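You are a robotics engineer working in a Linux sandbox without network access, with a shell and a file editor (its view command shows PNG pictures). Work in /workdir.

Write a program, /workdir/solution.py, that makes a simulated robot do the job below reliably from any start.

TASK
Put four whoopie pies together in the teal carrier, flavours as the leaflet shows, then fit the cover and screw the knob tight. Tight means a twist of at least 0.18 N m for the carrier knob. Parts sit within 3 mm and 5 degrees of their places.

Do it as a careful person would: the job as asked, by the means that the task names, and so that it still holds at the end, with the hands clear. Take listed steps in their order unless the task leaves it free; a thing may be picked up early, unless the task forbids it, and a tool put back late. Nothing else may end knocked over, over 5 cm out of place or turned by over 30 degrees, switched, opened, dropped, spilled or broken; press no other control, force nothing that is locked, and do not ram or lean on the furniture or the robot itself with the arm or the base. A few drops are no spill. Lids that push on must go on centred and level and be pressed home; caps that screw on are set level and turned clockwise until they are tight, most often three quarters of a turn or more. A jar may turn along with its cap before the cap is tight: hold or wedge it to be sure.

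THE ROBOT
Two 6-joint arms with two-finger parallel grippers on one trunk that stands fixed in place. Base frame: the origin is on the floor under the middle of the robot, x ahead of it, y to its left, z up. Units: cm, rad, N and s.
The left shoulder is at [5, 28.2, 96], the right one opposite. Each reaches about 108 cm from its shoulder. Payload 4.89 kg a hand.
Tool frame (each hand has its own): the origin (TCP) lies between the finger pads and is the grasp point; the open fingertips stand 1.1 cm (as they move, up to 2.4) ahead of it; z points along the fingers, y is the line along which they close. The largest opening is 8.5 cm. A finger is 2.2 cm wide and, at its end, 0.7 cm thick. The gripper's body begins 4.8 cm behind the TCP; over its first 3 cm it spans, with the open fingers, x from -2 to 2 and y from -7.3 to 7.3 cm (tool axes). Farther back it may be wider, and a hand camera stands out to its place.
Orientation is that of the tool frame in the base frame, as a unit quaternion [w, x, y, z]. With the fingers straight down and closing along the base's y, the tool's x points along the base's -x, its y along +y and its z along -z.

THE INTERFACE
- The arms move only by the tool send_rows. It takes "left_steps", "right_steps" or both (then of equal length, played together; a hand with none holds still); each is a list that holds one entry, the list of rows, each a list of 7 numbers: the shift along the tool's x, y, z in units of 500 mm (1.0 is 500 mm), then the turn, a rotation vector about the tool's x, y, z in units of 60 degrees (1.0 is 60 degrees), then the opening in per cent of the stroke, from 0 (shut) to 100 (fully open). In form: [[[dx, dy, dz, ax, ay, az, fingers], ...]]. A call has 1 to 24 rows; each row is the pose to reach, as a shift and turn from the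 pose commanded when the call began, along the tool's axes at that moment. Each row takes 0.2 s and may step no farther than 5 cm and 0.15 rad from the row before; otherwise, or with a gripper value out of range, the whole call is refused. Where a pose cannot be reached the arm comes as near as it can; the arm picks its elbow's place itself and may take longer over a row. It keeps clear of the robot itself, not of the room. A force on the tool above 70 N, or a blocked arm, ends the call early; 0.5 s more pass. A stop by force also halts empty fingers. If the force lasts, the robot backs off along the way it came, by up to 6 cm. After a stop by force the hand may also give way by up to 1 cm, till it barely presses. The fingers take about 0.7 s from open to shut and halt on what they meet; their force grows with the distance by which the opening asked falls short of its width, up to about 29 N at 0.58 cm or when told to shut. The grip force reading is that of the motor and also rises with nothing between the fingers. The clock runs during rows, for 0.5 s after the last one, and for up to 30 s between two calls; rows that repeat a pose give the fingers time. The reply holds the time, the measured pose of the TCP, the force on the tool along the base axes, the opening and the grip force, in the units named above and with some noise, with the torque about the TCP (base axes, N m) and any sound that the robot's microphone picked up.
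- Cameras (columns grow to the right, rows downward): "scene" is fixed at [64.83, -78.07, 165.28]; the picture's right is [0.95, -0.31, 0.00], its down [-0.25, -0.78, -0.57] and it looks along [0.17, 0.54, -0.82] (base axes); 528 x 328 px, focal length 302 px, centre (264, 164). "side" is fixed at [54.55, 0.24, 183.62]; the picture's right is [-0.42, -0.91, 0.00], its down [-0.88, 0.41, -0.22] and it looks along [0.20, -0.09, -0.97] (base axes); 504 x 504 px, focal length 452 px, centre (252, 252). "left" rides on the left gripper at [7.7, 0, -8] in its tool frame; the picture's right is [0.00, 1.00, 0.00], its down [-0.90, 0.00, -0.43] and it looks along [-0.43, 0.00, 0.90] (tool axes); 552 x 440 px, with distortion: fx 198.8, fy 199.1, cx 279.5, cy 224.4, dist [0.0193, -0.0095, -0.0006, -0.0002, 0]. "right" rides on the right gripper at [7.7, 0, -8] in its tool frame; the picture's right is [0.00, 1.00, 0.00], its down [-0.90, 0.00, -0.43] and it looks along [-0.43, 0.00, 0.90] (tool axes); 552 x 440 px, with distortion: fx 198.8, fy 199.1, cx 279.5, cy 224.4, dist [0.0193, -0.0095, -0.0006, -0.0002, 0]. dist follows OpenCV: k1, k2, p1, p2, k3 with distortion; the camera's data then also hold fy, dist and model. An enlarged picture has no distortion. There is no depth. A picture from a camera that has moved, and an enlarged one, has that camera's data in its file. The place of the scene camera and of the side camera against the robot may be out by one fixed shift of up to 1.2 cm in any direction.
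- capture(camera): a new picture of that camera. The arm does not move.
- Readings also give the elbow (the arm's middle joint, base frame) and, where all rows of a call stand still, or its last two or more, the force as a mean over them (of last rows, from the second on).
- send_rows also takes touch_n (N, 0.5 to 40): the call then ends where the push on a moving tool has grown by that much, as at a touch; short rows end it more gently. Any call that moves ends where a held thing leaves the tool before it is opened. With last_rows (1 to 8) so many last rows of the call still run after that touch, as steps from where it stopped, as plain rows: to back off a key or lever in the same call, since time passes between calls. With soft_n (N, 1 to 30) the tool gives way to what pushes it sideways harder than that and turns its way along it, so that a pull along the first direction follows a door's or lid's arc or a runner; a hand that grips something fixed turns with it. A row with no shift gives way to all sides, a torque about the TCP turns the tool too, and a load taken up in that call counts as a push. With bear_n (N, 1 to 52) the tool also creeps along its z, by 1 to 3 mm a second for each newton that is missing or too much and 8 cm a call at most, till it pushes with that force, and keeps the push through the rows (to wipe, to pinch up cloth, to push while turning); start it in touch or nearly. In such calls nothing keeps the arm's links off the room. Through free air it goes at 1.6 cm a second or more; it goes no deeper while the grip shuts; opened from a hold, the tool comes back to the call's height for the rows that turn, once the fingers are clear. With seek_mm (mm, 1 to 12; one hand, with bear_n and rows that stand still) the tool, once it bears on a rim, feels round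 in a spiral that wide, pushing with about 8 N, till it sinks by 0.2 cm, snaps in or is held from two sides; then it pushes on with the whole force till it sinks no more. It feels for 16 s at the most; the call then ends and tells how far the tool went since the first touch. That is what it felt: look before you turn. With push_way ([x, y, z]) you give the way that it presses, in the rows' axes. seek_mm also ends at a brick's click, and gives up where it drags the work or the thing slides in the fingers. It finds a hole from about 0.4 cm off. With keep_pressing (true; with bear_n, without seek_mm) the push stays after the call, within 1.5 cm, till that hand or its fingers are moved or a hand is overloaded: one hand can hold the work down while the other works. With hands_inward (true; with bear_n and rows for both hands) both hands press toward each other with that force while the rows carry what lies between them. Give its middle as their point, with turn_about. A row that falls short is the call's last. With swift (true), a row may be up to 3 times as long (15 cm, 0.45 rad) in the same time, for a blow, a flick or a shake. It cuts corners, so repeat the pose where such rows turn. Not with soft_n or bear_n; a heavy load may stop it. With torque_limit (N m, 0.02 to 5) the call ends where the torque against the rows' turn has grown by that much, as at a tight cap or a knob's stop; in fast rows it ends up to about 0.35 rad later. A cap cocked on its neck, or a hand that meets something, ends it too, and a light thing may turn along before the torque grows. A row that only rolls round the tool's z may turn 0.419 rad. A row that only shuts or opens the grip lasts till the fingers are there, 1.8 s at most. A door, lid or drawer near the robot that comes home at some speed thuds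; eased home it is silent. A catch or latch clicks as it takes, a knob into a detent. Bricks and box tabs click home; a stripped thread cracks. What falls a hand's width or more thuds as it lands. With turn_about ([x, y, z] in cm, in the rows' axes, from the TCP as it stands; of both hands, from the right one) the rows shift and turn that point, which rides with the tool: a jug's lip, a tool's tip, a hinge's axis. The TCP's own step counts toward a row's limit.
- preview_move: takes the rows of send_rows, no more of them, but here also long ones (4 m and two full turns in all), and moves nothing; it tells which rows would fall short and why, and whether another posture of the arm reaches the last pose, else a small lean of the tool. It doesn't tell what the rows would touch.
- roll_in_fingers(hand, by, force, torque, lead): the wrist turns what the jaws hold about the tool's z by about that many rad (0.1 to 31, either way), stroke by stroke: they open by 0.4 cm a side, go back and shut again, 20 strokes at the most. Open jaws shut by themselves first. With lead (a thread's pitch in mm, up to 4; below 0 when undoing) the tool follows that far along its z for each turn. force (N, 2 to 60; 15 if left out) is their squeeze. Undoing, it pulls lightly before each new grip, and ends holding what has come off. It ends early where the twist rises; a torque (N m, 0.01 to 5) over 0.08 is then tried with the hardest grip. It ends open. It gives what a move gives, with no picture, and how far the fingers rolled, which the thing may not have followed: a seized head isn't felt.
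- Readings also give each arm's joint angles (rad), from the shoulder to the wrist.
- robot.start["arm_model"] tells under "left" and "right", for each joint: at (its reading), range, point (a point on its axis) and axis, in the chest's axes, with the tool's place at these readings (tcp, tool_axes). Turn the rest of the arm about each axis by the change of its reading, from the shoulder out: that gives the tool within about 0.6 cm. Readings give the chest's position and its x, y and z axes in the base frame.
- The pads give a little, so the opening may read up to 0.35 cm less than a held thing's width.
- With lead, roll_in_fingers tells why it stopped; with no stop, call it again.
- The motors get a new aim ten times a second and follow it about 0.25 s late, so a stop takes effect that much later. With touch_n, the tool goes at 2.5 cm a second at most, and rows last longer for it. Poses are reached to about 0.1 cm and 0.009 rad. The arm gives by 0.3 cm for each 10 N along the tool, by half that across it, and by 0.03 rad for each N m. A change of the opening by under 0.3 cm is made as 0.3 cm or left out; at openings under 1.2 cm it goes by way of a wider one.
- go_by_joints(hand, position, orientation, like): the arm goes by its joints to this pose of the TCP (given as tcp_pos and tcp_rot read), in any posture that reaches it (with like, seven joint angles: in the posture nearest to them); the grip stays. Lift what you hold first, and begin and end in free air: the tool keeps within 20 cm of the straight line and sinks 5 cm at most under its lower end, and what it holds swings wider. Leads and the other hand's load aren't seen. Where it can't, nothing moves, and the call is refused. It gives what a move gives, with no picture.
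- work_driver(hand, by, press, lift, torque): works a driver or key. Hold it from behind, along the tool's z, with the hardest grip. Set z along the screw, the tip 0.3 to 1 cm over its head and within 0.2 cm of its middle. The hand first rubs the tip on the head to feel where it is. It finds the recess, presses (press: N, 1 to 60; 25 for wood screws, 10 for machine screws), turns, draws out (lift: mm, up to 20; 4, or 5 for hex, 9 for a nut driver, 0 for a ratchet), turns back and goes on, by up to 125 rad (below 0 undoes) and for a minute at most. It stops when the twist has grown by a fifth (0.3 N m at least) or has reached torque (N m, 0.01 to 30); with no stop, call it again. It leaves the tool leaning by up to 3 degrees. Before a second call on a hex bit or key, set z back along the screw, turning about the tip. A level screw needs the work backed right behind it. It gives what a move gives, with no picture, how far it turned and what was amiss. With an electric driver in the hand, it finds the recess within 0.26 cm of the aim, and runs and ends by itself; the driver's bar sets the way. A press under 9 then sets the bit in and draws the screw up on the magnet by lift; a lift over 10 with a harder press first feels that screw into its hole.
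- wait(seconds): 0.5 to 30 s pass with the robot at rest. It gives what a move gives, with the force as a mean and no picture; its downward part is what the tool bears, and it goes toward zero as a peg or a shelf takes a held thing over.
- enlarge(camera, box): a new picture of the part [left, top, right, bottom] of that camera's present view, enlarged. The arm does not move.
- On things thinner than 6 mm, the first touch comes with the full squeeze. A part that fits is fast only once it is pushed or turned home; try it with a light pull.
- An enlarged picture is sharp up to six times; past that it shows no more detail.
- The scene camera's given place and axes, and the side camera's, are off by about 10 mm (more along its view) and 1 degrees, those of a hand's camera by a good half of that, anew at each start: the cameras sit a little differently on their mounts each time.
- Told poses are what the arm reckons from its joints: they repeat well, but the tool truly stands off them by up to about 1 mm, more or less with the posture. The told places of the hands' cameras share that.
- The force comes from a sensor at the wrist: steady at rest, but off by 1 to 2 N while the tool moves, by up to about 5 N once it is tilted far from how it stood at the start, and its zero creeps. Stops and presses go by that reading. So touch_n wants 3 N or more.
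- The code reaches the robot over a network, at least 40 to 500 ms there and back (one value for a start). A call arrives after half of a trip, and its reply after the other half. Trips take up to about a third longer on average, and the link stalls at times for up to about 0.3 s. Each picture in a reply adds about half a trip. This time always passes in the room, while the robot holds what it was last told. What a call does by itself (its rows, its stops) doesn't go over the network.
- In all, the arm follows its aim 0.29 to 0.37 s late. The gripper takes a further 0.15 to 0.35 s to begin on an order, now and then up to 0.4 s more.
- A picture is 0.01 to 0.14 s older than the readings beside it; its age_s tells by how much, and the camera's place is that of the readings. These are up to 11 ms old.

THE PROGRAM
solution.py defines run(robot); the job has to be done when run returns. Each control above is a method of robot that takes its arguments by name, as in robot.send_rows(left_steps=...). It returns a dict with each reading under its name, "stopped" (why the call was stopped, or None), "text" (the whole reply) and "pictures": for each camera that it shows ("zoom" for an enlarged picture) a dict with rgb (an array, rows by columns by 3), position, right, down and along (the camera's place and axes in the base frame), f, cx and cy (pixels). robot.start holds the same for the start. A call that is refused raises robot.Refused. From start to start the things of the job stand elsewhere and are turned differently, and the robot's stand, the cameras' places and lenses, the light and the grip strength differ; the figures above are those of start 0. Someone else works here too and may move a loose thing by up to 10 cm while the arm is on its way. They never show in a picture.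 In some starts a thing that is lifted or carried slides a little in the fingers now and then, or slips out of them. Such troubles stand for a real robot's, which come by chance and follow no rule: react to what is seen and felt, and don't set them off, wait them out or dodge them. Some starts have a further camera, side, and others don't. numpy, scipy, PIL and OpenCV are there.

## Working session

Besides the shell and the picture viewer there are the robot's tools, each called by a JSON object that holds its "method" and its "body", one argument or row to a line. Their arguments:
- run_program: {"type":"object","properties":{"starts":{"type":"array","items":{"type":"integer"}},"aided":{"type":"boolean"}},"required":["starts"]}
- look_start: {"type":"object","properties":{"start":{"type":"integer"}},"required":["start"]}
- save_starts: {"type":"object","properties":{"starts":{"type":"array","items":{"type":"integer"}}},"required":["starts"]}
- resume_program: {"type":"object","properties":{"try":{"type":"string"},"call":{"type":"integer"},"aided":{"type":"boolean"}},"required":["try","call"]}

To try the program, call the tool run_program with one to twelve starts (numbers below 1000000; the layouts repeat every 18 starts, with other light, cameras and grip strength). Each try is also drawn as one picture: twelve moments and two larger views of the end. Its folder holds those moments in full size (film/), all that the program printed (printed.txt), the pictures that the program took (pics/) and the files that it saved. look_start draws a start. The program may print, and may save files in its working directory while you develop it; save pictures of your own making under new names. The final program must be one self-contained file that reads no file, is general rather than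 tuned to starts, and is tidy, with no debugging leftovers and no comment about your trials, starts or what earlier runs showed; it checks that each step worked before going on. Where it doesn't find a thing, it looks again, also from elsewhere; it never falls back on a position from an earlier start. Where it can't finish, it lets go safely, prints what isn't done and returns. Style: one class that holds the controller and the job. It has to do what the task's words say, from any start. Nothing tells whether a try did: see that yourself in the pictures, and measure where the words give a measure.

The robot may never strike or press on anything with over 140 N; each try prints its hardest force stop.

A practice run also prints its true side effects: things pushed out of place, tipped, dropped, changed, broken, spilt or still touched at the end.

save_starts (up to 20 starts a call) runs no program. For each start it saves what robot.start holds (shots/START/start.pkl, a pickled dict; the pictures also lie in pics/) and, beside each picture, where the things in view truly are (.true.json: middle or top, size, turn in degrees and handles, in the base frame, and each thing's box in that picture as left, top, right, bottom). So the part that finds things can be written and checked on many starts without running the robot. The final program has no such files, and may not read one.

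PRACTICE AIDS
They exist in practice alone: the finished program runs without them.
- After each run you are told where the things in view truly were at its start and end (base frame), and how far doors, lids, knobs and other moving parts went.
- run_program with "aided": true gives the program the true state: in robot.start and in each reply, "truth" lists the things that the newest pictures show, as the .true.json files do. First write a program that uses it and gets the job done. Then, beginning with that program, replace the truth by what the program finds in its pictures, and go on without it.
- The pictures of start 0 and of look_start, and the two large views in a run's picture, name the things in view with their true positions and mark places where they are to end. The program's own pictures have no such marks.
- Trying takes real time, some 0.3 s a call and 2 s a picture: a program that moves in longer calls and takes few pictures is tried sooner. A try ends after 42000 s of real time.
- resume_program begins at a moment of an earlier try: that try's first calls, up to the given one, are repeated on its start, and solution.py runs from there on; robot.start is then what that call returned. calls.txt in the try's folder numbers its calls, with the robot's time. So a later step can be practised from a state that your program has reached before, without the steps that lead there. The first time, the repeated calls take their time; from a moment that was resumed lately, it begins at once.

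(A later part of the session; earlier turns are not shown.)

View /workdir/v/a.png

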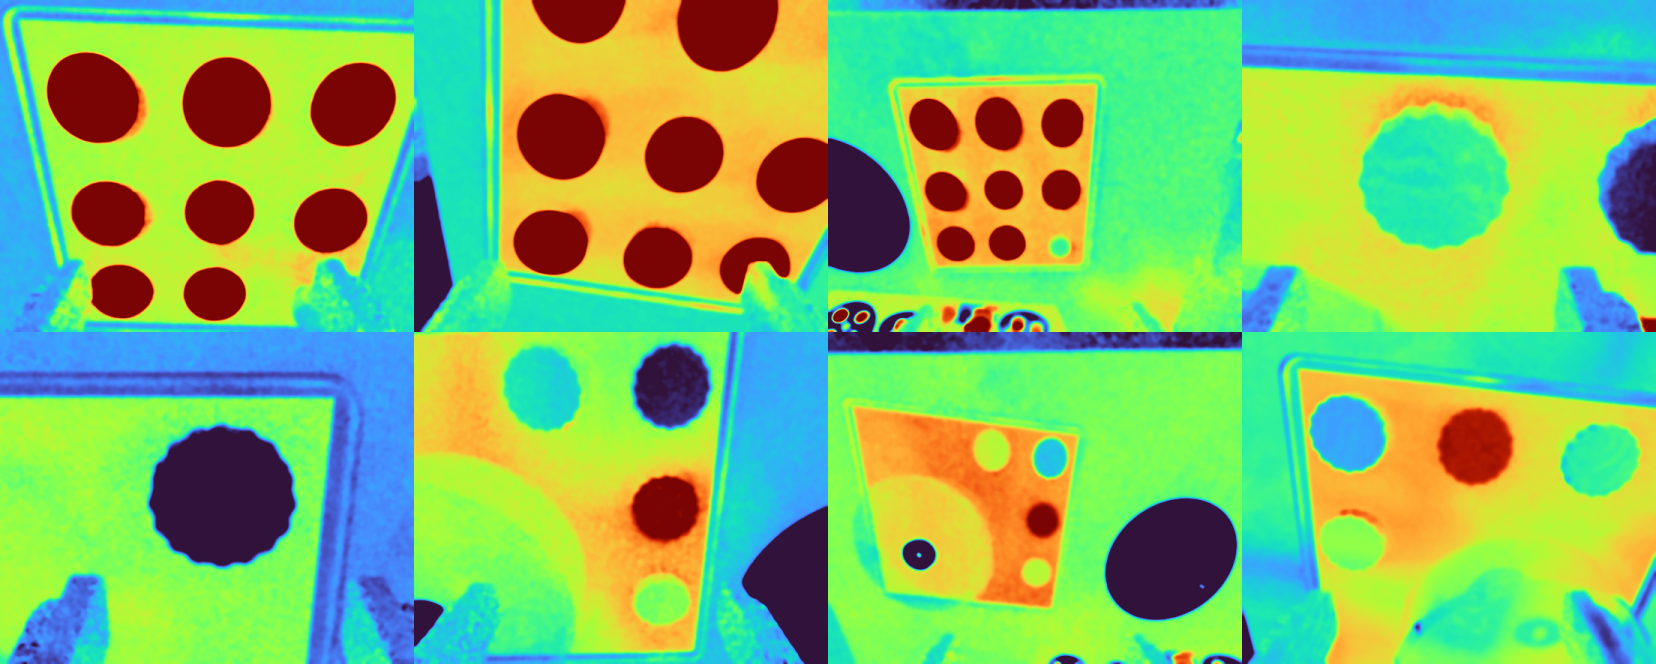

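```bash
cd /workdir; ls; wc -l sol.py dev.py rp.py; sed -n 1,330p sol.py
```

```text
dev.py
e0.py
e1.py
e2.py
e3.py
e4.py
e5.py
e6.py
e7.py
e8.py
lib.py
mk.sh
mont.py
mounts.pkl
old11.py
old12.py
pics
rp.py
runs
shots
sol.py
solution.py
start0
summ.py
t1.py
t2.py
t3.py
t4.py
t5.py
t6.py
t7.py
truth.py
v
vis.py
 1070 sol.py
   91 dev.py
   54 rp.py
 1215 total
"""Put four whoopie pies together in the teal carrier, fit the cover and screw the knob tight.

Every thing in this job is round, so each is found the same way: a ring filter on a top view of a
hand camera's picture proposes it, and a fit of its outline measures it. The right hand assembles;
the left hand brings it the parts that it cannot reach. Lengths are in cm, angles in degrees, and
heights count from the table top. A thing's place is the middle of its underside.
"""
from types import SimpleNamespace as Record

import cv2
import numpy as np
from scipy.optimize import least_squares
from scipy.spatial.transform import Rotation

# The leaflet's pies: bearing of the well from the post (0 is ahead, 90 left), cake, filling.
PIES = [(-135, 'red velvet', 'white'), (45, 'vanilla', 'strawberry'),
        (-45, 'chocolate', 'mint'), (135, 'chocolate', 'white')]
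LAYERS = ('bottom', 'filling', 'top')

# Colours as log(red / green), log(blue / green). Marshmallow and the knob are white.
COLOURS = {'white': (0.01, -0.03), 'strawberry': (0.39, 0.12), 'mint': (-0.28, -0.22),
           'chocolate': (0.35, -0.16), 'vanilla': (0.23, -0.58), 'red velvet': (1.05, -0.03),
           'teal': (-0.76, -0.01)}
CAKES = ('chocolate', 'vanilla', 'red velvet')
DOME = np.array([(2.55, 0.0), (2.71, 0.15), (2.71, 0.62), (2.5, 1.07), (2.0, 1.47), (1.25, 1.72)])

# outlines: profiles (radius, height) that a camera may see; waist: height of the ring that shows
# best; tips: height of the fingertips in the grip; wide, shut: openings to approach and to hold.
KINDS = {
    'bottom': Record(colours=CAKES, outlines=[DOME * (1, -1) + (0, 1.8)], radius=2.7, waist=1.4,
                     height=1.8, tips=0.9, wide=6.4, shut=4.6),
    'top': Record(colours=CAKES, outlines=[DOME], radius=2.7, waist=0.4,
                  height=1.8, tips=0.2, wide=6.4, shut=4.6),
    'filling': Record(colours=('white', 'strawberry', 'mint'),
                      outlines=[np.array([(2.38, 0.1), (2.38, 1.2)]), np.array([(2.36, 1.22)])],
                      radius=2.45, waist=1.1, height=1.3, tips=0.25, wide=5.8, shut=4.3),
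    'knob': Record(colours=('white',),
                   outlines=[np.array([(1.05, 0.0), (1.7, 1.5), (1.7, 2.7), (1.4, 3.0)]),
                             np.array([(1.65, 2.7), (1.4, 3.0)])],
                   radius=1.7, waist=2.5, height=3.0, tips=1.6, wide=4.8, shut=2.8),
    'cover': Record(colours=('teal',), outlines=[np.array([(1.9, 7.8)])], radius=1.9, waist=7.8,
                    height=7.8, tips=6.55, wide=5.4, shut=3.0),
    'carrier': Record(colours=('teal',), outlines=[np.array([(10.5, 0.0), (10.5, 0.6)])],
                      radius=10.5, waist=0.4, height=2.0),
}
TRAY, TRAY_RIM = 0.4, 1.1
PLATE, DECK, WELL_RIM, STUD_TOP = 0.6, 1.4, 2.0, 9.6
WELL_OFFSET, WELL_RADIUS, POST_RADIUS = 6.0, 3.0, 0.6
COVER_RADIUS, COVER_WALL = 10.0, 6.3
KNOB_LOOSE, KNOB_HOME, THREAD_PITCH_MM = 9.1, 8.4, 1.25
CLEAR = STUD_TOP + 1.0
PLACE_TOLERANCE = 0.16
TWIST = 0.3
TOUCH = 3.0

SIDES = {'left': 1, 'right': -1}
SHOULDER = np.array([6.0, 42.0, 96.0])
WRIST_OFFSET, WRIST_LINK, WRIST_TO_TCP, MAX_STRETCH = 13.4, 10.0, 24.2, 80.3
STROKE = 8.5
UP = np.array([0.0, 0.0, 1.0])


def facing(yaw, lean=0.0):
    """Fingers down, leaning away from the camera's side, then turned about the vertical."""
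    turn = Rotation.from_euler('yz', [-lean, yaw], degrees=True)
    return turn.as_matrix() @ np.diag([-1.0, 1.0, -1.0])


def heading(degrees):
    """Level unit vectors for bearings."""
    angle = np.radians(degrees)
    return np.stack([np.cos(angle), np.sin(angle), np.zeros_like(angle)], -1)


def apart(a, b):
    """Level distance between points."""
    return np.linalg.norm((np.asarray(a) - b)[..., :2], axis=-1)


def at_height(point, height):
    return np.array([point[0], point[1], height])


def fingertip(gap):
    """How far the fingertips stand ahead of the TCP at this opening."""
    return np.interp(gap, [3.2, 4.4, 5.0, 6.4, 8.5], [2.35, 2.2, 2.1, 1.79, 1.1])


def finger_points(gap, side, margin=0.0):
    """Points on one finger and its links, in the tool frame."""
    points = []
    for back in np.linspace(-margin, 7.0, 12):
        half = np.interp(back, [3.8, 5.0], [1.1, 2.0]) + margin
        thick = np.interp(back, [0.0, 1.2, 3.8, 7.0], [0.7, 0.9, 1.9, 3.2]) + margin
        points += [(x, side * (gap / 2 + y), fingertip(gap) - back)
                   for x in (-half, 0.0, half) for y in (-margin, thick / 2, thick)]
    return np.array(points)


def hand_points(gap):
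    """Points on the fingers, and on the undersides of the gripper's body and camera."""
    body = [(x, y, -4.8) for x in np.linspace(-2, 2, 5) for y in np.linspace(-7.3, 7.3, 15)]
    camera = [(x, y, -7.0) for x in np.linspace(-4, 10, 15) for y in np.linspace(-4, 4, 9)]
    return np.vstack([finger_points(gap, 1), finger_points(gap, -1), body, camera])


def project(view, points):
    local = (points - view.pos) @ view.axes
    return view.centre + view.f * local[..., :2] / np.maximum(local[..., 2:], 0.01)


def unproject(view, pixels, height):
    """Where the rays through these pixels reach that height."""
    flat = (pixels - view.centre) / view.f
    rays = np.concatenate([flat, np.ones_like(flat[..., :1])], -1) @ view.axes.T
    return view.pos + rays * np.expand_dims((height - view.pos[2]) / rays[..., 2], -1)


def sample(image, pixels):
    pixels = np.clip(pixels, -9, 9999).astype(np.float32)
    return cv2.remap(image, pixels[..., 0], pixels[..., 1], cv2.INTER_LINEAR)


def colour_name(tone):
    return min(COLOURS, key=lambda name: np.linalg.norm(tone[:2] - COLOURS[name]))


class WhoopiePieJob:
    """The controller of both arms and the job that they do."""

    def __init__(self, robot):
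        self.robot = robot
        self.state = dict(robot.start)
        self.gap = {hand: STROKE for hand in SIDES}
        self.table = {hand: 0.0 for hand in SIDES}
        self.mount = {hand: np.zeros(6) for hand in SIDES}
        self.calibrated = set()
        self.lens = {hand: self.read_lens(hand) for hand in SIDES}
        self.paper = {}
        self.carrier = None
        self.carrier_yaw = 0.0
        self.stacks = [[] for _ in PIES]
        self.covered = False
        self.tight = False
        self.loose = []
        self.held = None
        self.dropped = False
        self.relay_spot = None

    # ---------------------------------------------------------------- motion

    def pose(self, hand):
        w, x, y, z = self.state[hand + '_tcp_rot']
        pos = np.array(self.state[hand + '_tcp_pos']) - self.table[hand] * UP
        return pos, Rotation.from_quat([x, y, z, w]).as_matrix()

    def shoulder(self, hand):
        return SHOULDER * (1, SIDES[hand], 1) - self.table[hand] * UP

    def reaches(self, hand, pos, rot):
        wrist = pos - WRIST_TO_TCP * rot[:, 2] - self.shoulder(hand)
        swing = (np.arctan2(wrist[1], wrist[0])
                 + SIDES[hand] * np.arcsin(min(1.0, WRIST_OFFSET / apart(wrist, 0))))
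        across = np.array([-np.sin(swing), np.cos(swing), 0.0])
        link = np.cross(rot[:, 2], across)
        arm = wrist - (wrist @ across) * across - WRIST_LINK * link / np.linalg.norm(link)
        return np.linalg.norm(arm) < MAX_STRETCH

    def send(self, hand, rows, **options):
        """Play rows of shift (cm) and turn (rad) in the tool's axes. Returns why they stopped."""
        opening = 100.0 * self.gap[hand] / STROKE
        units = np.repeat([50.0, np.pi / 3], 3)
        steps = [[*(row / units).tolist(), opening] for row in rows]
        self.state.update(self.robot.send_rows(**{hand + '_steps': [steps]}, **options))
        return self.state['stopped']

    def move(self, hand, pos, rot=None, step=4.0, **options):
        """Go straight to a pose. False if the hand was stopped, fell short or lost its load."""
        rot = self.pose(hand)[1] if rot is None else rot
        for attempt in range(6):
            here, axes = self.pose(hand)
            way = np.r_[axes.T @ (pos - here), Rotation.from_matrix(axes.T @ rot).as_rotvec()]
            shift, turn = np.linalg.norm(way[:3]), np.linalg.norm(way[3:])
            if shift < (0.12 if attempt else 0.02) and turn < 0.015:
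                return True
            count = int(max(shift / step, turn / 0.14)) + 1
            rows = [way * min(1.0, k / count) for k in range(1, min(count + 2, 24) + 1)]
            stopped = self.send(hand, rows, **options)
            if self.held and self.held.hand == hand and not self.gripping(hand):
                self.held, self.dropped = None, True
                return False
            if stopped and 'left the tool' not in stopped:
                return False
        return False

    def lower(self, hand, pos, step=0.5, force=TOUCH):
        """Go down to a point, but stop at the first touch."""
        return self.move(hand, pos, step=step, touch_n=force)

    def rise(self, hand, height=CLEAR + 2.6):
        pos = self.pose(hand)[0]
        return pos[2] > height - 0.2 or self.move(hand, at_height(pos, height), step=2.0)

    def set_gap(self, hand, gap):
        self.gap[hand] = gap
        for _ in range(2):
            if not self.send(hand, [np.zeros(6)] * 3):
                break

    def gripping(self, hand):
        return (self.state[hand + '_finger_gap'] > self.gap[hand] + 0.04
                and self.state[hand + '_grip_force'] > 1.0)

    def park(self, hand):
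        spot = np.array([62.0, 40.0 * SIDES[hand], 22.0])
        if apart(self.pose(hand)[0], spot) > 2.0:
            self.rise(hand)
            self.move(hand, spot, facing(0), step=4.8)

    def travel(self, hand, pos, rot):
        """Go to a pose above the work, with the other hand out of the way."""
        self.park('left' if hand == 'right' else 'right')
        return self.rise(hand, min(pos[2], CLEAR + 2.6)) and self.move(hand, pos, rot)

    def go_near(self, hand, pos, rot):
        """Travel to a viewpoint, or as near to it as the arm reaches."""
        back = at_height(self.shoulder(hand) - pos, 0.0)
        for _ in range(80):
            if self.reaches(hand, pos, rot):
                break
            pos = pos + back / np.linalg.norm(back)
        if not self.travel(hand, pos, rot):
            raise RuntimeError(f'the {hand} hand cannot get to a viewpoint')

    # -------------------------------------------------------------- pictures

    def read_lens(self, hand):
        """The hand camera's plain picture, with its pose in the tool frame."""
        picture = self.robot.start['pictures'][hand]
        tcp, rot = self.pose(hand)
        axes = np.column_stack([picture[name] for name in ('right', 'down', 'along')])
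        return Record(pos=rot.T @ (picture['position'] - tcp), axes=rot.T @ axes, f=picture['f'],
                      centre=np.array([picture['cx'], picture['cy']]),
                      size=np.array(picture['rgb'].shape[1::-1]))

    def look(self, hand, middle, half):
        """An enlarged picture of what lies within half cm of a point, and of the hand's load."""
        tcp, rot = self.pose(hand)
        lens = self.lens[hand]
        points = middle + half * heading(np.arange(0, 360, 20))
        if self.held:
            load = tcp + rot @ self.held.offset + KINDS[self.held.kind].waist * UP
            points = np.vstack([points, load + 4.0 * heading(np.arange(0, 360, 45))])
        pixels = project(lens, (points - tcp) @ rot)
        low = np.clip(pixels.min(0), 0, lens.size - 100)
        high = np.clip(pixels.max(0), low + 100, lens.size)
        reply = self.robot.enlarge(camera=hand, box=[int(v) for v in (*low, *high)])
        picture = reply['pictures']['zoom']
        rgb = cv2.GaussianBlur(picture['rgb'].astype(np.float32), (0, 0), 0.9)
        log = np.log(rgb + 4.0)
        view = Record(
            hand=hand, middle=middle, half=half, rgb=rgb, f=picture['f'],
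            tone=np.dstack([log[..., 0] - log[..., 1], log[..., 2] - log[..., 1], log.mean(2)]),
            centre=np.array([picture['cx'], picture['cy']]), told_pos=np.array(picture['position']),
            told_axes=np.column_stack([picture[name] for name in ('right', 'down', 'along')]),
            free=np.ones(rgb.shape[:2], np.float32))
        self.seat_camera(view, self.mount[hand])
        margin = 0.12 if hand in self.calibrated else 0.5
        for side in (1, -1):
            finger = finger_points(self.state[hand + '_finger_gap'], side, margin)
            self.blank(view, tcp + finger @ rot.T)
        return view

    def seat_camera(self, view, mount):
        """Correct a view's told camera pose by how the camera sits on its mount."""
        view.pos = view.told_pos + view.told_axes @ mount[:3] - self.table[view.hand] * UP
        view.axes = view.told_axes @ Rotation.from_rotvec(mount[3:]).as_matrix()

    @staticmethod
    def blank(view, points):
        """Mark the part of a view that these points hide."""
        pixels = np.clip(project(view, points), -5000, 5000)
        cv2.fillConvexPoly(view.free, cv2.convexHull(np.int32(np.round(pixels))), 0.0)

    def blank_part(self, view, kind, pos):
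        shape = KINDS[kind]
        ring = pos + (shape.radius + 0.1) * heading(np.arange(0, 360, 15))
        low = COVER_WALL if kind == 'cover' else 0.0
        self.blank(view, np.vstack([ring + low * UP, ring + shape.height * UP]))

    @staticmethod
    def top_view(view, middle, half, height, scale=6):
        """The level plane at a height as the camera saw it: points, tones, and which are seen."""
        ticks = np.arange(-half, half, 1 / scale)
        grid = np.dstack([*np.meshgrid(middle[0] + ticks, middle[1] + ticks, indexing='ij'),
                          np.full((len(ticks),) * 2, float(height))])
        pixels = project(view, grid)
        blur = max(0.5, 0.5 * view.f / (view.pos[2] - height) / scale)
        seen = cv2.erode(np.float32(sample(view.free, pixels) > 0.99), np.ones((3, 3)))
        return grid, sample(cv2.GaussianBlur(view.tone, (0, 0), blur), pixels), seen

    def ring_scores(self, view, middle, half, height, radius, scale=6):
        """For each point of a level plane: the share of a ring around it that shows as an edge."""
        grid, tone, seen = self.top_view(view, middle, half + radius, height, scale)
        along, across = np.gradient(tone * np.float32([1, 1, 0.4]), axis=(0, 1))
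        weight = seen / ((along ** 2 + across ** 2).sum(-1) + 0.015 ** 2)
        edge = ((along + 1j * across) ** 2).sum(-1) * weight
        ticks = np.arange(-int((radius + 0.6) * scale), int((radius + 0.6) * scale) + 1) / scale
        spokes = ticks[:, None] + 1j * ticks
        ring = np.exp(-0.5 * ((abs(spokes) - radius) / 0.2) ** 2)
        kernel = ring / ring.sum() * np.exp(2j * np.angle(spokes))

        def correlate(image, mask):
            return cv2.filter2D(np.float32(image), -1, np.float32(mask),
                                borderType=cv2.BORDER_CONSTANT)

        score = correlate(edge.real, kernel.real) + correlate(edge.imag, kernel.imag)
        return grid, score / np.maximum(correlate(seen, abs(kernel)), 0.5)

    def rings(self, view, middle, half, height, radius):
        """Centres and colours of the rings of this size in a view, the clearest first."""
        grid, score = self.ring_scores(view, middle, half, height, radius)
        peaks = (score == cv2.dilate(score, np.ones((13, 13)))) & (score > 0.38)
        found = []
        for centre in grid[peaks][np.argsort(-score[peaks])][:30]:
            inside = centre + max(0.7 * radius, radius - 1.0) * heading(np.arange(0, 360, 10))
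            pixels = project(view, inside[None])
            tones = sample(view.tone, pixels)[sample(view.free, pixels) > 0.99]
            if len(tones) > 8:
                found.append((centre, colour_name(np.median(tones, 0))))
```

```bash
cd /workdir; sed -n 331,700p sol.py
```

```text
        return found

    @staticmethod
    def edges(view, profile, pos, span):
        """Edge points within span cm of the outline that a round thing at pos would show."""
        count = 192 if profile[0, 0] > 5 else 96
        ways = heading(np.arange(count) * 360 / count)
        outward = (ways @ (pos - view.pos))[:, None] + profile[:, 0]
        rings = profile[(outward / (view.pos[2] - pos[2] - profile[:, 1])).argmax(1)]
        outline = pos + ways * rings[:, :1] + UP * rings[:, 1:]
        step = 0.5 * np.linalg.norm(outline - view.pos, axis=1).mean() / view.f
        offsets = np.arange(-int(span / step) - 4, int(span / step) + 5) * step
        pixels = project(view, outline[:, None] + offsets[:, None] * ways[:, None])
        seen = (sample(view.free, pixels) > 0.99).all(1)
        if seen.sum() < count / 8:
            return None
        # A change of hue tells the edge from a shadow's. It is then placed exactly by the part
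        # of the colour that the background, however lit, cannot give.
        tone, rgb = sample(view.tone, pixels), sample(view.rgb, pixels)
        inside = np.median(tone[seen, 0], 0)
        other = np.minimum(np.linalg.norm(tone[..., :2] - inside[:2], axis=-1), 0.7)
        change = other[:, 6:] - other[:, :-6] + 0.2 * abs(tone[:, 6:, 2] - tone[:, :-6, 2])
        rough, rows = change.argmax(1), np.arange(count)
        behind = rgb[rows, np.minimum(rough + 9, len(offsets) - 1)] + 1.0
        behind /= np.linalg.norm(behind, axis=1, keepdims=True)
        slope = rgb[:, 6:] - rgb[:, :-6]
        slope -= 0.88 * (slope @ behind[:, :, None]) * behind[:, None]
        slope = np.linalg.norm(slope, axis=-1)
        near = abs(np.arange(slope.shape[1]) - rough[:, None]) <= 3
        best = (slope * near)[:, 1:-1].argmax(1) + 1
        before, peak, after = (slope[rows, best + k] for k in (-1, 0, 1))
        shift = (after - before) / np.maximum(4 * peak - 2 * (before + after), 1e-3)
        offset = offsets[best + 3] + step * (np.clip(shift, -0.5, 0.5) + 0.8)
        good = seen & (change.max(1) > 0.015) & (rough > 0) & (rough < change.shape[1] - 1)
        if good.sum() < count / 8:
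            return None
        return Record(pixels=project(view, (outline + offset[:, None] * ways)[good]),
                      rings=rings[good], seen=seen.sum(), share=seen.mean(), colour=colour_name(inside),
                      background=colour_name(np.median(tone[seen, -1], 0)))

    def trace(self, view, kind, guess, fixed=False, spans=(0.6, 0.35, 0.2)):
        """Fit a thing's outline near a guess, at the guess's height if fixed. None if it is not there."""
        free = 2 if fixed else 3
        fits = []
        for profile in KINDS[kind].outlines:
            pos = np.array(guess, float)
            for span in spans:
                found = self.edges(view, profile, pos, span)
                if found is None:
                    break

                def misses(values):
                    centre = np.r_[values, guess[free:]]
                    points = unproject(view, found.pixels, centre[2] + found.rings[:, 1])
                    return apart(points, centre) - found.rings[:, 0]

                pos[:free] = least_squares(misses, pos[:free], loss='cauchy', f_scale=span / 5).x
                if np.linalg.norm(pos - guess) > 5.0:
                    break
            else:
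                quality = (abs(misses(pos[:free])) < 0.1).sum() / found.seen
                fits.append(Record(kind=kind, colour=found.colour, pos=pos, quality=quality,
                                   share=found.share, background=found.background, profile=profile,
                                   view=view))
        fits = [fit for fit in fits if fit.quality > 0.5]
        return max(fits, key=lambda fit: fit.quality, default=None)

    def paper_map(self, view, middle, half):
        """Points of the tray's floor, which of them are seen, and which show bare baking paper."""
        grid, tone, seen = self.top_view(view, middle, half, TRAY, 4)
        tint = cv2.medianBlur(tone[..., 0] - tone[..., 1], 5)
        return grid, seen > 0.5, (abs(tint - self.paper[view.hand]) < 0.09) & (seen > 0.5)

    # -------------------------------------------------------- finding things

    def on_carrier(self, pos):
        return self.carrier is not None and apart(pos, self.carrier) < 10.0

    def support(self, kind, pos):
        """The height of the surface that a thing seen at pos most likely rests on."""
        if kind == 'carrier':
            return 0.0
        if not self.on_carrier(pos):
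            return TRAY if pos[2] > 0.1 else 0.0
        if kind == 'cover':
            return PLATE
        levels = [DECK] + [PLATE + COVER_WALL] * self.covered
        for well, stack in enumerate(self.stacks):
            if apart(pos, self.well(well)) < 3.0:
                levels += [part.level + KINDS[part.kind].height for part in stack]
        return min(levels, key=lambda level: abs(level - pos[2]))

    def scan(self, view, kinds=tuple(KINDS)):
        """All things of these kinds that a view shows."""
        searches = [(('carrier',), 0.4, 10.5), (LAYERS, 1.5, 2.55), (LAYERS, 4.0, 2.55),
                    (('knob',), 2.9, 1.7), (('cover',), 8.2, 1.9)]
        slack = 1.5 if view.hand in self.calibrated else 3.0
        found = []
        for group, height, radius in searches:
            group = [kind for kind in group if kind in kinds]
            for centre, colour in self.rings(view, view.middle, view.half, height, radius) if group else []:
                fits = [self.trace(view, kind, centre - KINDS[kind].waist * UP)
                        for kind in group if colour in KINDS[kind].colours]
                fits = [fit for fit in fits if fit and fit.colour == colour and fit.share > 0.4
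                        and fit.quality > (0.55 if fit.kind == 'carrier' else 0.72)]
                for fit in fits:
                    fit.misfit = abs(fit.pos[2] - self.support(fit.kind, fit.pos))
                fit = min(fits, key=lambda fit: fit.misfit, default=None)
                if fit and fit.misfit < slack and not any(self.same(fit, other) for other in found):
                    found.append(fit)
        return found

    @staticmethod
    def same(a, b, within=1.8):
        alike = a.kind == b.kind or {a.kind, b.kind} == {'bottom', 'top'}
        return alike and a.colour == b.colour and apart(a.pos, b.pos) < within

    def group(self, views, kinds=tuple(KINDS), within=1.8):
        """Sightings of the things that two or more views agree on, the nearest sighting first."""
        sightings = [fit for view in views for fit in self.scan(view, kinds)]
        groups = []
        for fit in sorted(sightings, key=lambda fit: np.linalg.norm(fit.pos - fit.view.pos)):
            match = next((group for group in groups if self.same(fit, group[0], within)), None)
            if match:
                match.append(fit)
            else:
                groups.append([fit])
        return [group for group in groups if len(group) > 1]

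    def remember(self, fit, sure):
        """Note a loose part, in place of whatever was thought to lie there."""
        level = self.support(fit.kind, fit.pos)
        pos = fit.pos
        if not sure or fit.misfit < 0.35 or not self.on_carrier(pos) and fit.kind not in ('bottom', 'top'):
            level = level if sure or self.on_carrier(pos) else TRAY
            waist = KINDS[fit.kind].waist * UP
            pos = unproject(fit.view, project(fit.view, pos + waist), level + waist[2]) - waist
        part = Record(kind=fit.kind, colour=fit.colour, pos=pos, sure=sure, snags=[])
        for well, stack in enumerate(self.stacks):
            if apart(pos, self.well(well)) < 0.8 and any(
                    old.colour == part.colour and abs(old.level - pos[2]) < 1.2 for old in stack):
                return None
        if part.kind == 'cover' and self.on_carrier(pos) and self.covered or part.kind == 'carrier':
            return None
        old = next((old for old in self.loose if self.same(old, part)), None)
        if old is None:
            self.loose.append(part)
            return part
        if sure or not old.sure:
            old.kind, old.pos, old.sure = part.kind, part.pos, sure
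        return old

    def forget(self, part):
        self.loose = [other for other in self.loose if other is not part]

    def overview(self, hand, attempt=0):
        """Three pictures of a hand's side of the table, each attempt from other places."""
        ahead, shift, height, yaw = ((76, 0, 29, 0), (68, -9, 24, -25), (86, 6, 25, 25))[attempt % 3]
        views = []
        for aside in sorted((8, 26, 44), key=lambda y: abs(y - abs(self.pose(hand)[0][1]))):
            spot = np.array([ahead, (aside + shift) * SIDES[hand], height], float)
            self.go_near(hand, spot, facing(yaw))
            views.append(self.look(hand, at_height(self.pose(hand)[0], 1.5), 26.0))
            views[-1].half = 38.0
        return views

    def survey(self, attempt):
        """Look the whole table over and note the carrier and every loose part anew."""
        self.loose = []
        self.inspect()
        for hand in ('right', 'left'):
            for group in self.group(self.overview(hand, attempt)):
                self.remember(group[0], False)

    def find_table(self):
        """Find the table's height roughly, as the one at which the carrier has its true size."""
        for attempt in range(3):
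            self.table = dict.fromkeys(SIDES, max(self.state['right_tcp_pos'][2], 103.0) - 29.0)
            views = self.overview('right', attempt)
            fits = [self.trace(view, 'carrier', centre) for view in views
                    for height in np.arange(-15.0, 15.0, 1.5)
                    for centre, colour in self.rings(view, view.middle, 30.0, height, 10.5)[:1]
                    if colour == 'teal']
            heights = [fit.pos[2] for fit in fits if fit and fit.quality > 0.7 and fit.share > 0.5]
            if heights:
                self.table = dict.fromkeys(SIDES, self.table['right'] + np.median(heights))
                return views
        raise RuntimeError('the carrier is nowhere to be seen')

    def calibrate(self, hand, marks, views=None):
        """Measure how a hand's camera sits on its mount, from still things seen in many poses."""
        for attempt in range(3):
            views = views if views and not attempt else self.overview(hand, attempt)
            for view in views:
                self.seat_camera(view, self.mount[hand])
            groups = self.group(views, marks)
            if not groups:
                continue
            middle = at_height(np.median([group[0].pos for group in groups], 0), 1.0)
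            for yaw, lean in ((75, 0), (40, 24), (0, -18), (0, 0), (-40, 24), (-75, 0)):
                rot = facing(yaw, lean)
                self.go_near(hand, at_height(middle - 14.0 * rot[:, 2], 16.0), rot)
                views.append(self.look(hand, middle, 14.0))
            if self.adjust(hand, views, marks, 3.5) < 1.0 and self.adjust(hand, views, marks, 1.5) < 0.2:
                self.calibrated.add(hand)
                return views
        raise RuntimeError(f'the {hand} camera could not be calibrated')

    def adjust(self, hand, views, marks, within):
        """Fit the camera's mount and the table's height. Returns how far the views still differ."""
        groups = [group for group in self.group(views, marks, within) if len(group) > 3]
        if not groups:
            return np.inf
        sightings = [(index, fit, (fit.pos + KINDS[fit.kind].waist * UP - fit.view.pos) @ fit.view.axes)
                     for index, group in enumerate(groups) for fit in group]

        def misses(values):
            for view in views:
                self.seat_camera(view, values[:6])
            rows = []
            for index, fit, seen in sightings:
                miss = (values[6 + 3 * index:9 + 3 * index] - fit.view.pos) @ fit.view.axes - seen
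                distance = np.linalg.norm(seen)
                trust = KINDS[fit.kind].radius / distance
                rows.append(miss - (1 - trust) * (miss @ seen) * seen / distance ** 2)
            return np.r_[np.ravel(rows), values[:3] * 0.05, values[3:6] * 3.0]

        waists = np.array([KINDS[group[0].kind].waist for group in groups])
        start = np.array([group[0].pos for group in groups]) + waists[:, None] * UP
        values = least_squares(misses, np.r_[self.mount[hand], start.ravel()], loss='soft_l1',
                               f_scale=0.06, x_scale='jac').x
        errors = np.linalg.norm(misses(values)[:-6].reshape(-1, 3), axis=1)
        heights = values[8::3]
        if marks == ('carrier',):
            self.table = dict.fromkeys(SIDES, self.table[hand] + np.median(heights - waists))
        else:
            either = heights[:, None] - TRAY - [KINDS[kind].waist for kind in marks]
            self.table[hand] += np.median([min(row, key=abs) for row in either])
        self.mount[hand] = values[:6]
        for view in views:
            self.seat_camera(view, self.mount[hand])
        return np.percentile(errors, 85)

    def get_bearings(self):
        """Calibrate both hand cameras, and find the carrier, its wells and the parts."""
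        for hand, marks in (('right', ('carrier',)), ('left', ('bottom', 'top'))):
            views = self.calibrate(hand, marks, self.find_table() if hand == 'right' else None)
            groups = self.group(views)
            if hand == 'right':
                fits = next(group for group in groups if group[0].kind == 'carrier')
                self.carrier = at_height(fits[0].pos, 0.0)
                self.find_wells(fits, 45.0)
            tints = []
            for group in groups:
                self.remember(group[0], False)
                if group[0].kind in LAYERS:
                    around = at_height(group[0].pos, TRAY) + 3.9 * heading(np.arange(0, 360, 10))
                    tone = sample(group[0].view.tone, project(group[0].view, around[None]))[0]
                    tints.append(np.median(tone[:, 0] - tone[:, 1]))
            if not tints:
                raise RuntimeError(f'the {hand} hand sees no parts')
            self.paper[hand] = np.median(tints)

    # ----------------------------------------------------------- the carrier

    def well(self, index):
        return self.carrier + WELL_OFFSET * heading(self.carrier_yaw + PIES[index][0])

    def next_seat(self, index):
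        """Where the next layer of a pie belongs: between the well's middle and the layer below."""
        stack = self.stacks[index]
        if not stack:
            return self.well(index) + DECK * UP
        below = stack[-1]
        return self.well(index) + below.offset / 2 + (below.level + KINDS[below.kind].height) * UP

    def find_wells(self, fits, within):
        """Measure how the carrier is turned, from its wells or from what stands in them."""
        yaws = self.carrier_yaw + np.arange(-within, within, 0.2)
        total = np.zeros(len(yaws))
        for fit in fits:
            for (bearing, _, _), stack in zip(PIES, self.stacks):
                height, radius, offset = WELL_RIM - 0.2, WELL_RADIUS, np.zeros(3)
                if stack:
                    shape = KINDS[stack[-1].kind]
                    height, radius, offset = stack[-1].level + shape.waist, shape.radius, stack[-1].offset
                grid, score = self.ring_scores(fit.view, fit.pos, 7.0, fit.pos[2] + height, radius, 10)
                spots = fit.pos + offset + WELL_OFFSET * heading(yaws + bearing)
                total += sample(score, (spots - grid[0, 0])[None, :, 1::-1] * 10)[0]
        weights = np.maximum(total - 0.9 * total.max(), 0) * (abs(yaws - yaws[total.argmax()]) < 5)
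        if total.max() < 0.6 * len(fits):
            raise RuntimeError("the carrier's wells cannot be made out")
        self.carrier_yaw = np.average(yaws, weights=weights)

    def sight_carrier(self, view):
        """The carrier's rim in a view: where it was, or else wherever it is now."""
        for index, stack in enumerate(self.stacks):
            view = Record(**{**vars(view), 'free': view.free.copy()})
        fit = self.trace(view, 'carrier', self.carrier)
        if not fit or fit.quality < 0.6 or abs(fit.pos[2]) > 0.6:
            fits = [self.trace(view, 'carrier', at_height(centre, 0.0))
                    for centre, colour in self.rings(view, self.carrier, 14.0, 0.4, 10.5)[:3]
                    if colour == 'teal']
            fit = next((fit for fit in fits if fit and abs(fit.pos[2]) < 0.6), None)
        return fit if fit and fit.colour == 'teal' else None

    def track_carrier(self, view):
        """Refresh the carrier's place from a view. None if it has been moved or does not show."""
        fit = self.sight_carrier(view)
        if fit is None or apart(fit.pos, self.carrier) > 0.4:
            return None
        self.carrier = at_height(fit.pos, 0.0)
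        return fit

    def view_carrier(self, yaw=0.0, height=20.0):
        """A picture of the whole carrier from above, with the load blanked."""
        lean = self.held.lean if self.held else 0.0
        if self.held:
            height = max(height, CLEAR + 1.0 + np.linalg.norm(self.held.offset))
        self.go_near('right', at_height(self.carrier + 2.0 * heading(yaw), height), facing(yaw, lean))
        view = self.look('right', self.carrier + DECK * UP, 16.0)
        if self.held:
            self.blank_part(view, self.held.kind, self.load_pos())
        return view

    def refind_carrier(self):
        """Measure the carrier's place and turn afresh, from several sides."""
        fits = []
        for yaw, height in ((0, 22), (50, 18), (-50, 18), (0, 30), (25, 20), (-25, 20)):
            fit = self.sight_carrier(self.view_carrier(yaw, height))
            if fit:
                self.carrier = at_height(fit.pos, 0.0)
                fits = [old for old in fits if apart(old.pos, fit.pos) < 0.4] + [fit]
            if len(fits) == 3:
                return self.find_wells(fits, 35.0)
        raise RuntimeError('the carrier cannot be found again')

    def measure_layer(self, view, rim, index, kind, colour, level):
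        """How far a layer sits off its well's middle. None if it does not lie flat there."""
        guess = self.well(index) + (rim.pos[2] + level) * UP
        fit = self.trace(view, kind, guess)
        if not fit or fit.colour != colour or fit.quality < 0.7 or abs(fit.pos[2] - guess[2]) > 0.5:
            return None
        fit = self.trace(view, kind, at_height(fit.pos, guess[2]), fixed=True, spans=(0.35, 0.2))
        return at_height(fit.pos - guess, 0.0) if fit and fit.quality > 0.7 else None

    def inspect(self):
        """Check the upper layer of each pie. One that has left its place counts as loose again."""
        doubtful = {index for index, stack in enumerate(self.stacks) if stack and not self.covered}
        for yaw in (0, 60, -60, 0):
            view = self.view_carrier(yaw)
            rim = self.track_carrier(view)
            if rim is None:
                self.refind_carrier()
                continue
            for index in sorted(doubtful):
                part = self.stacks[index][-1]
                offset = self.measure_layer(view, rim, index, part.kind, part.colour, part.level)
                if offset is not None and np.linalg.norm(offset) < PLACE_TOLERANCE + 0.08:
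                    doubtful.remove(index)
            if not doubtful:
                break
        for index in doubtful:
            self.stacks[index].pop()
        for fit in self.scan(view, LAYERS + ('knob',)):
            if self.on_carrier(fit.pos):
                self.remember(fit, False)
        return not doubtful

    # ------------------------------------------------------ picking, placing
```

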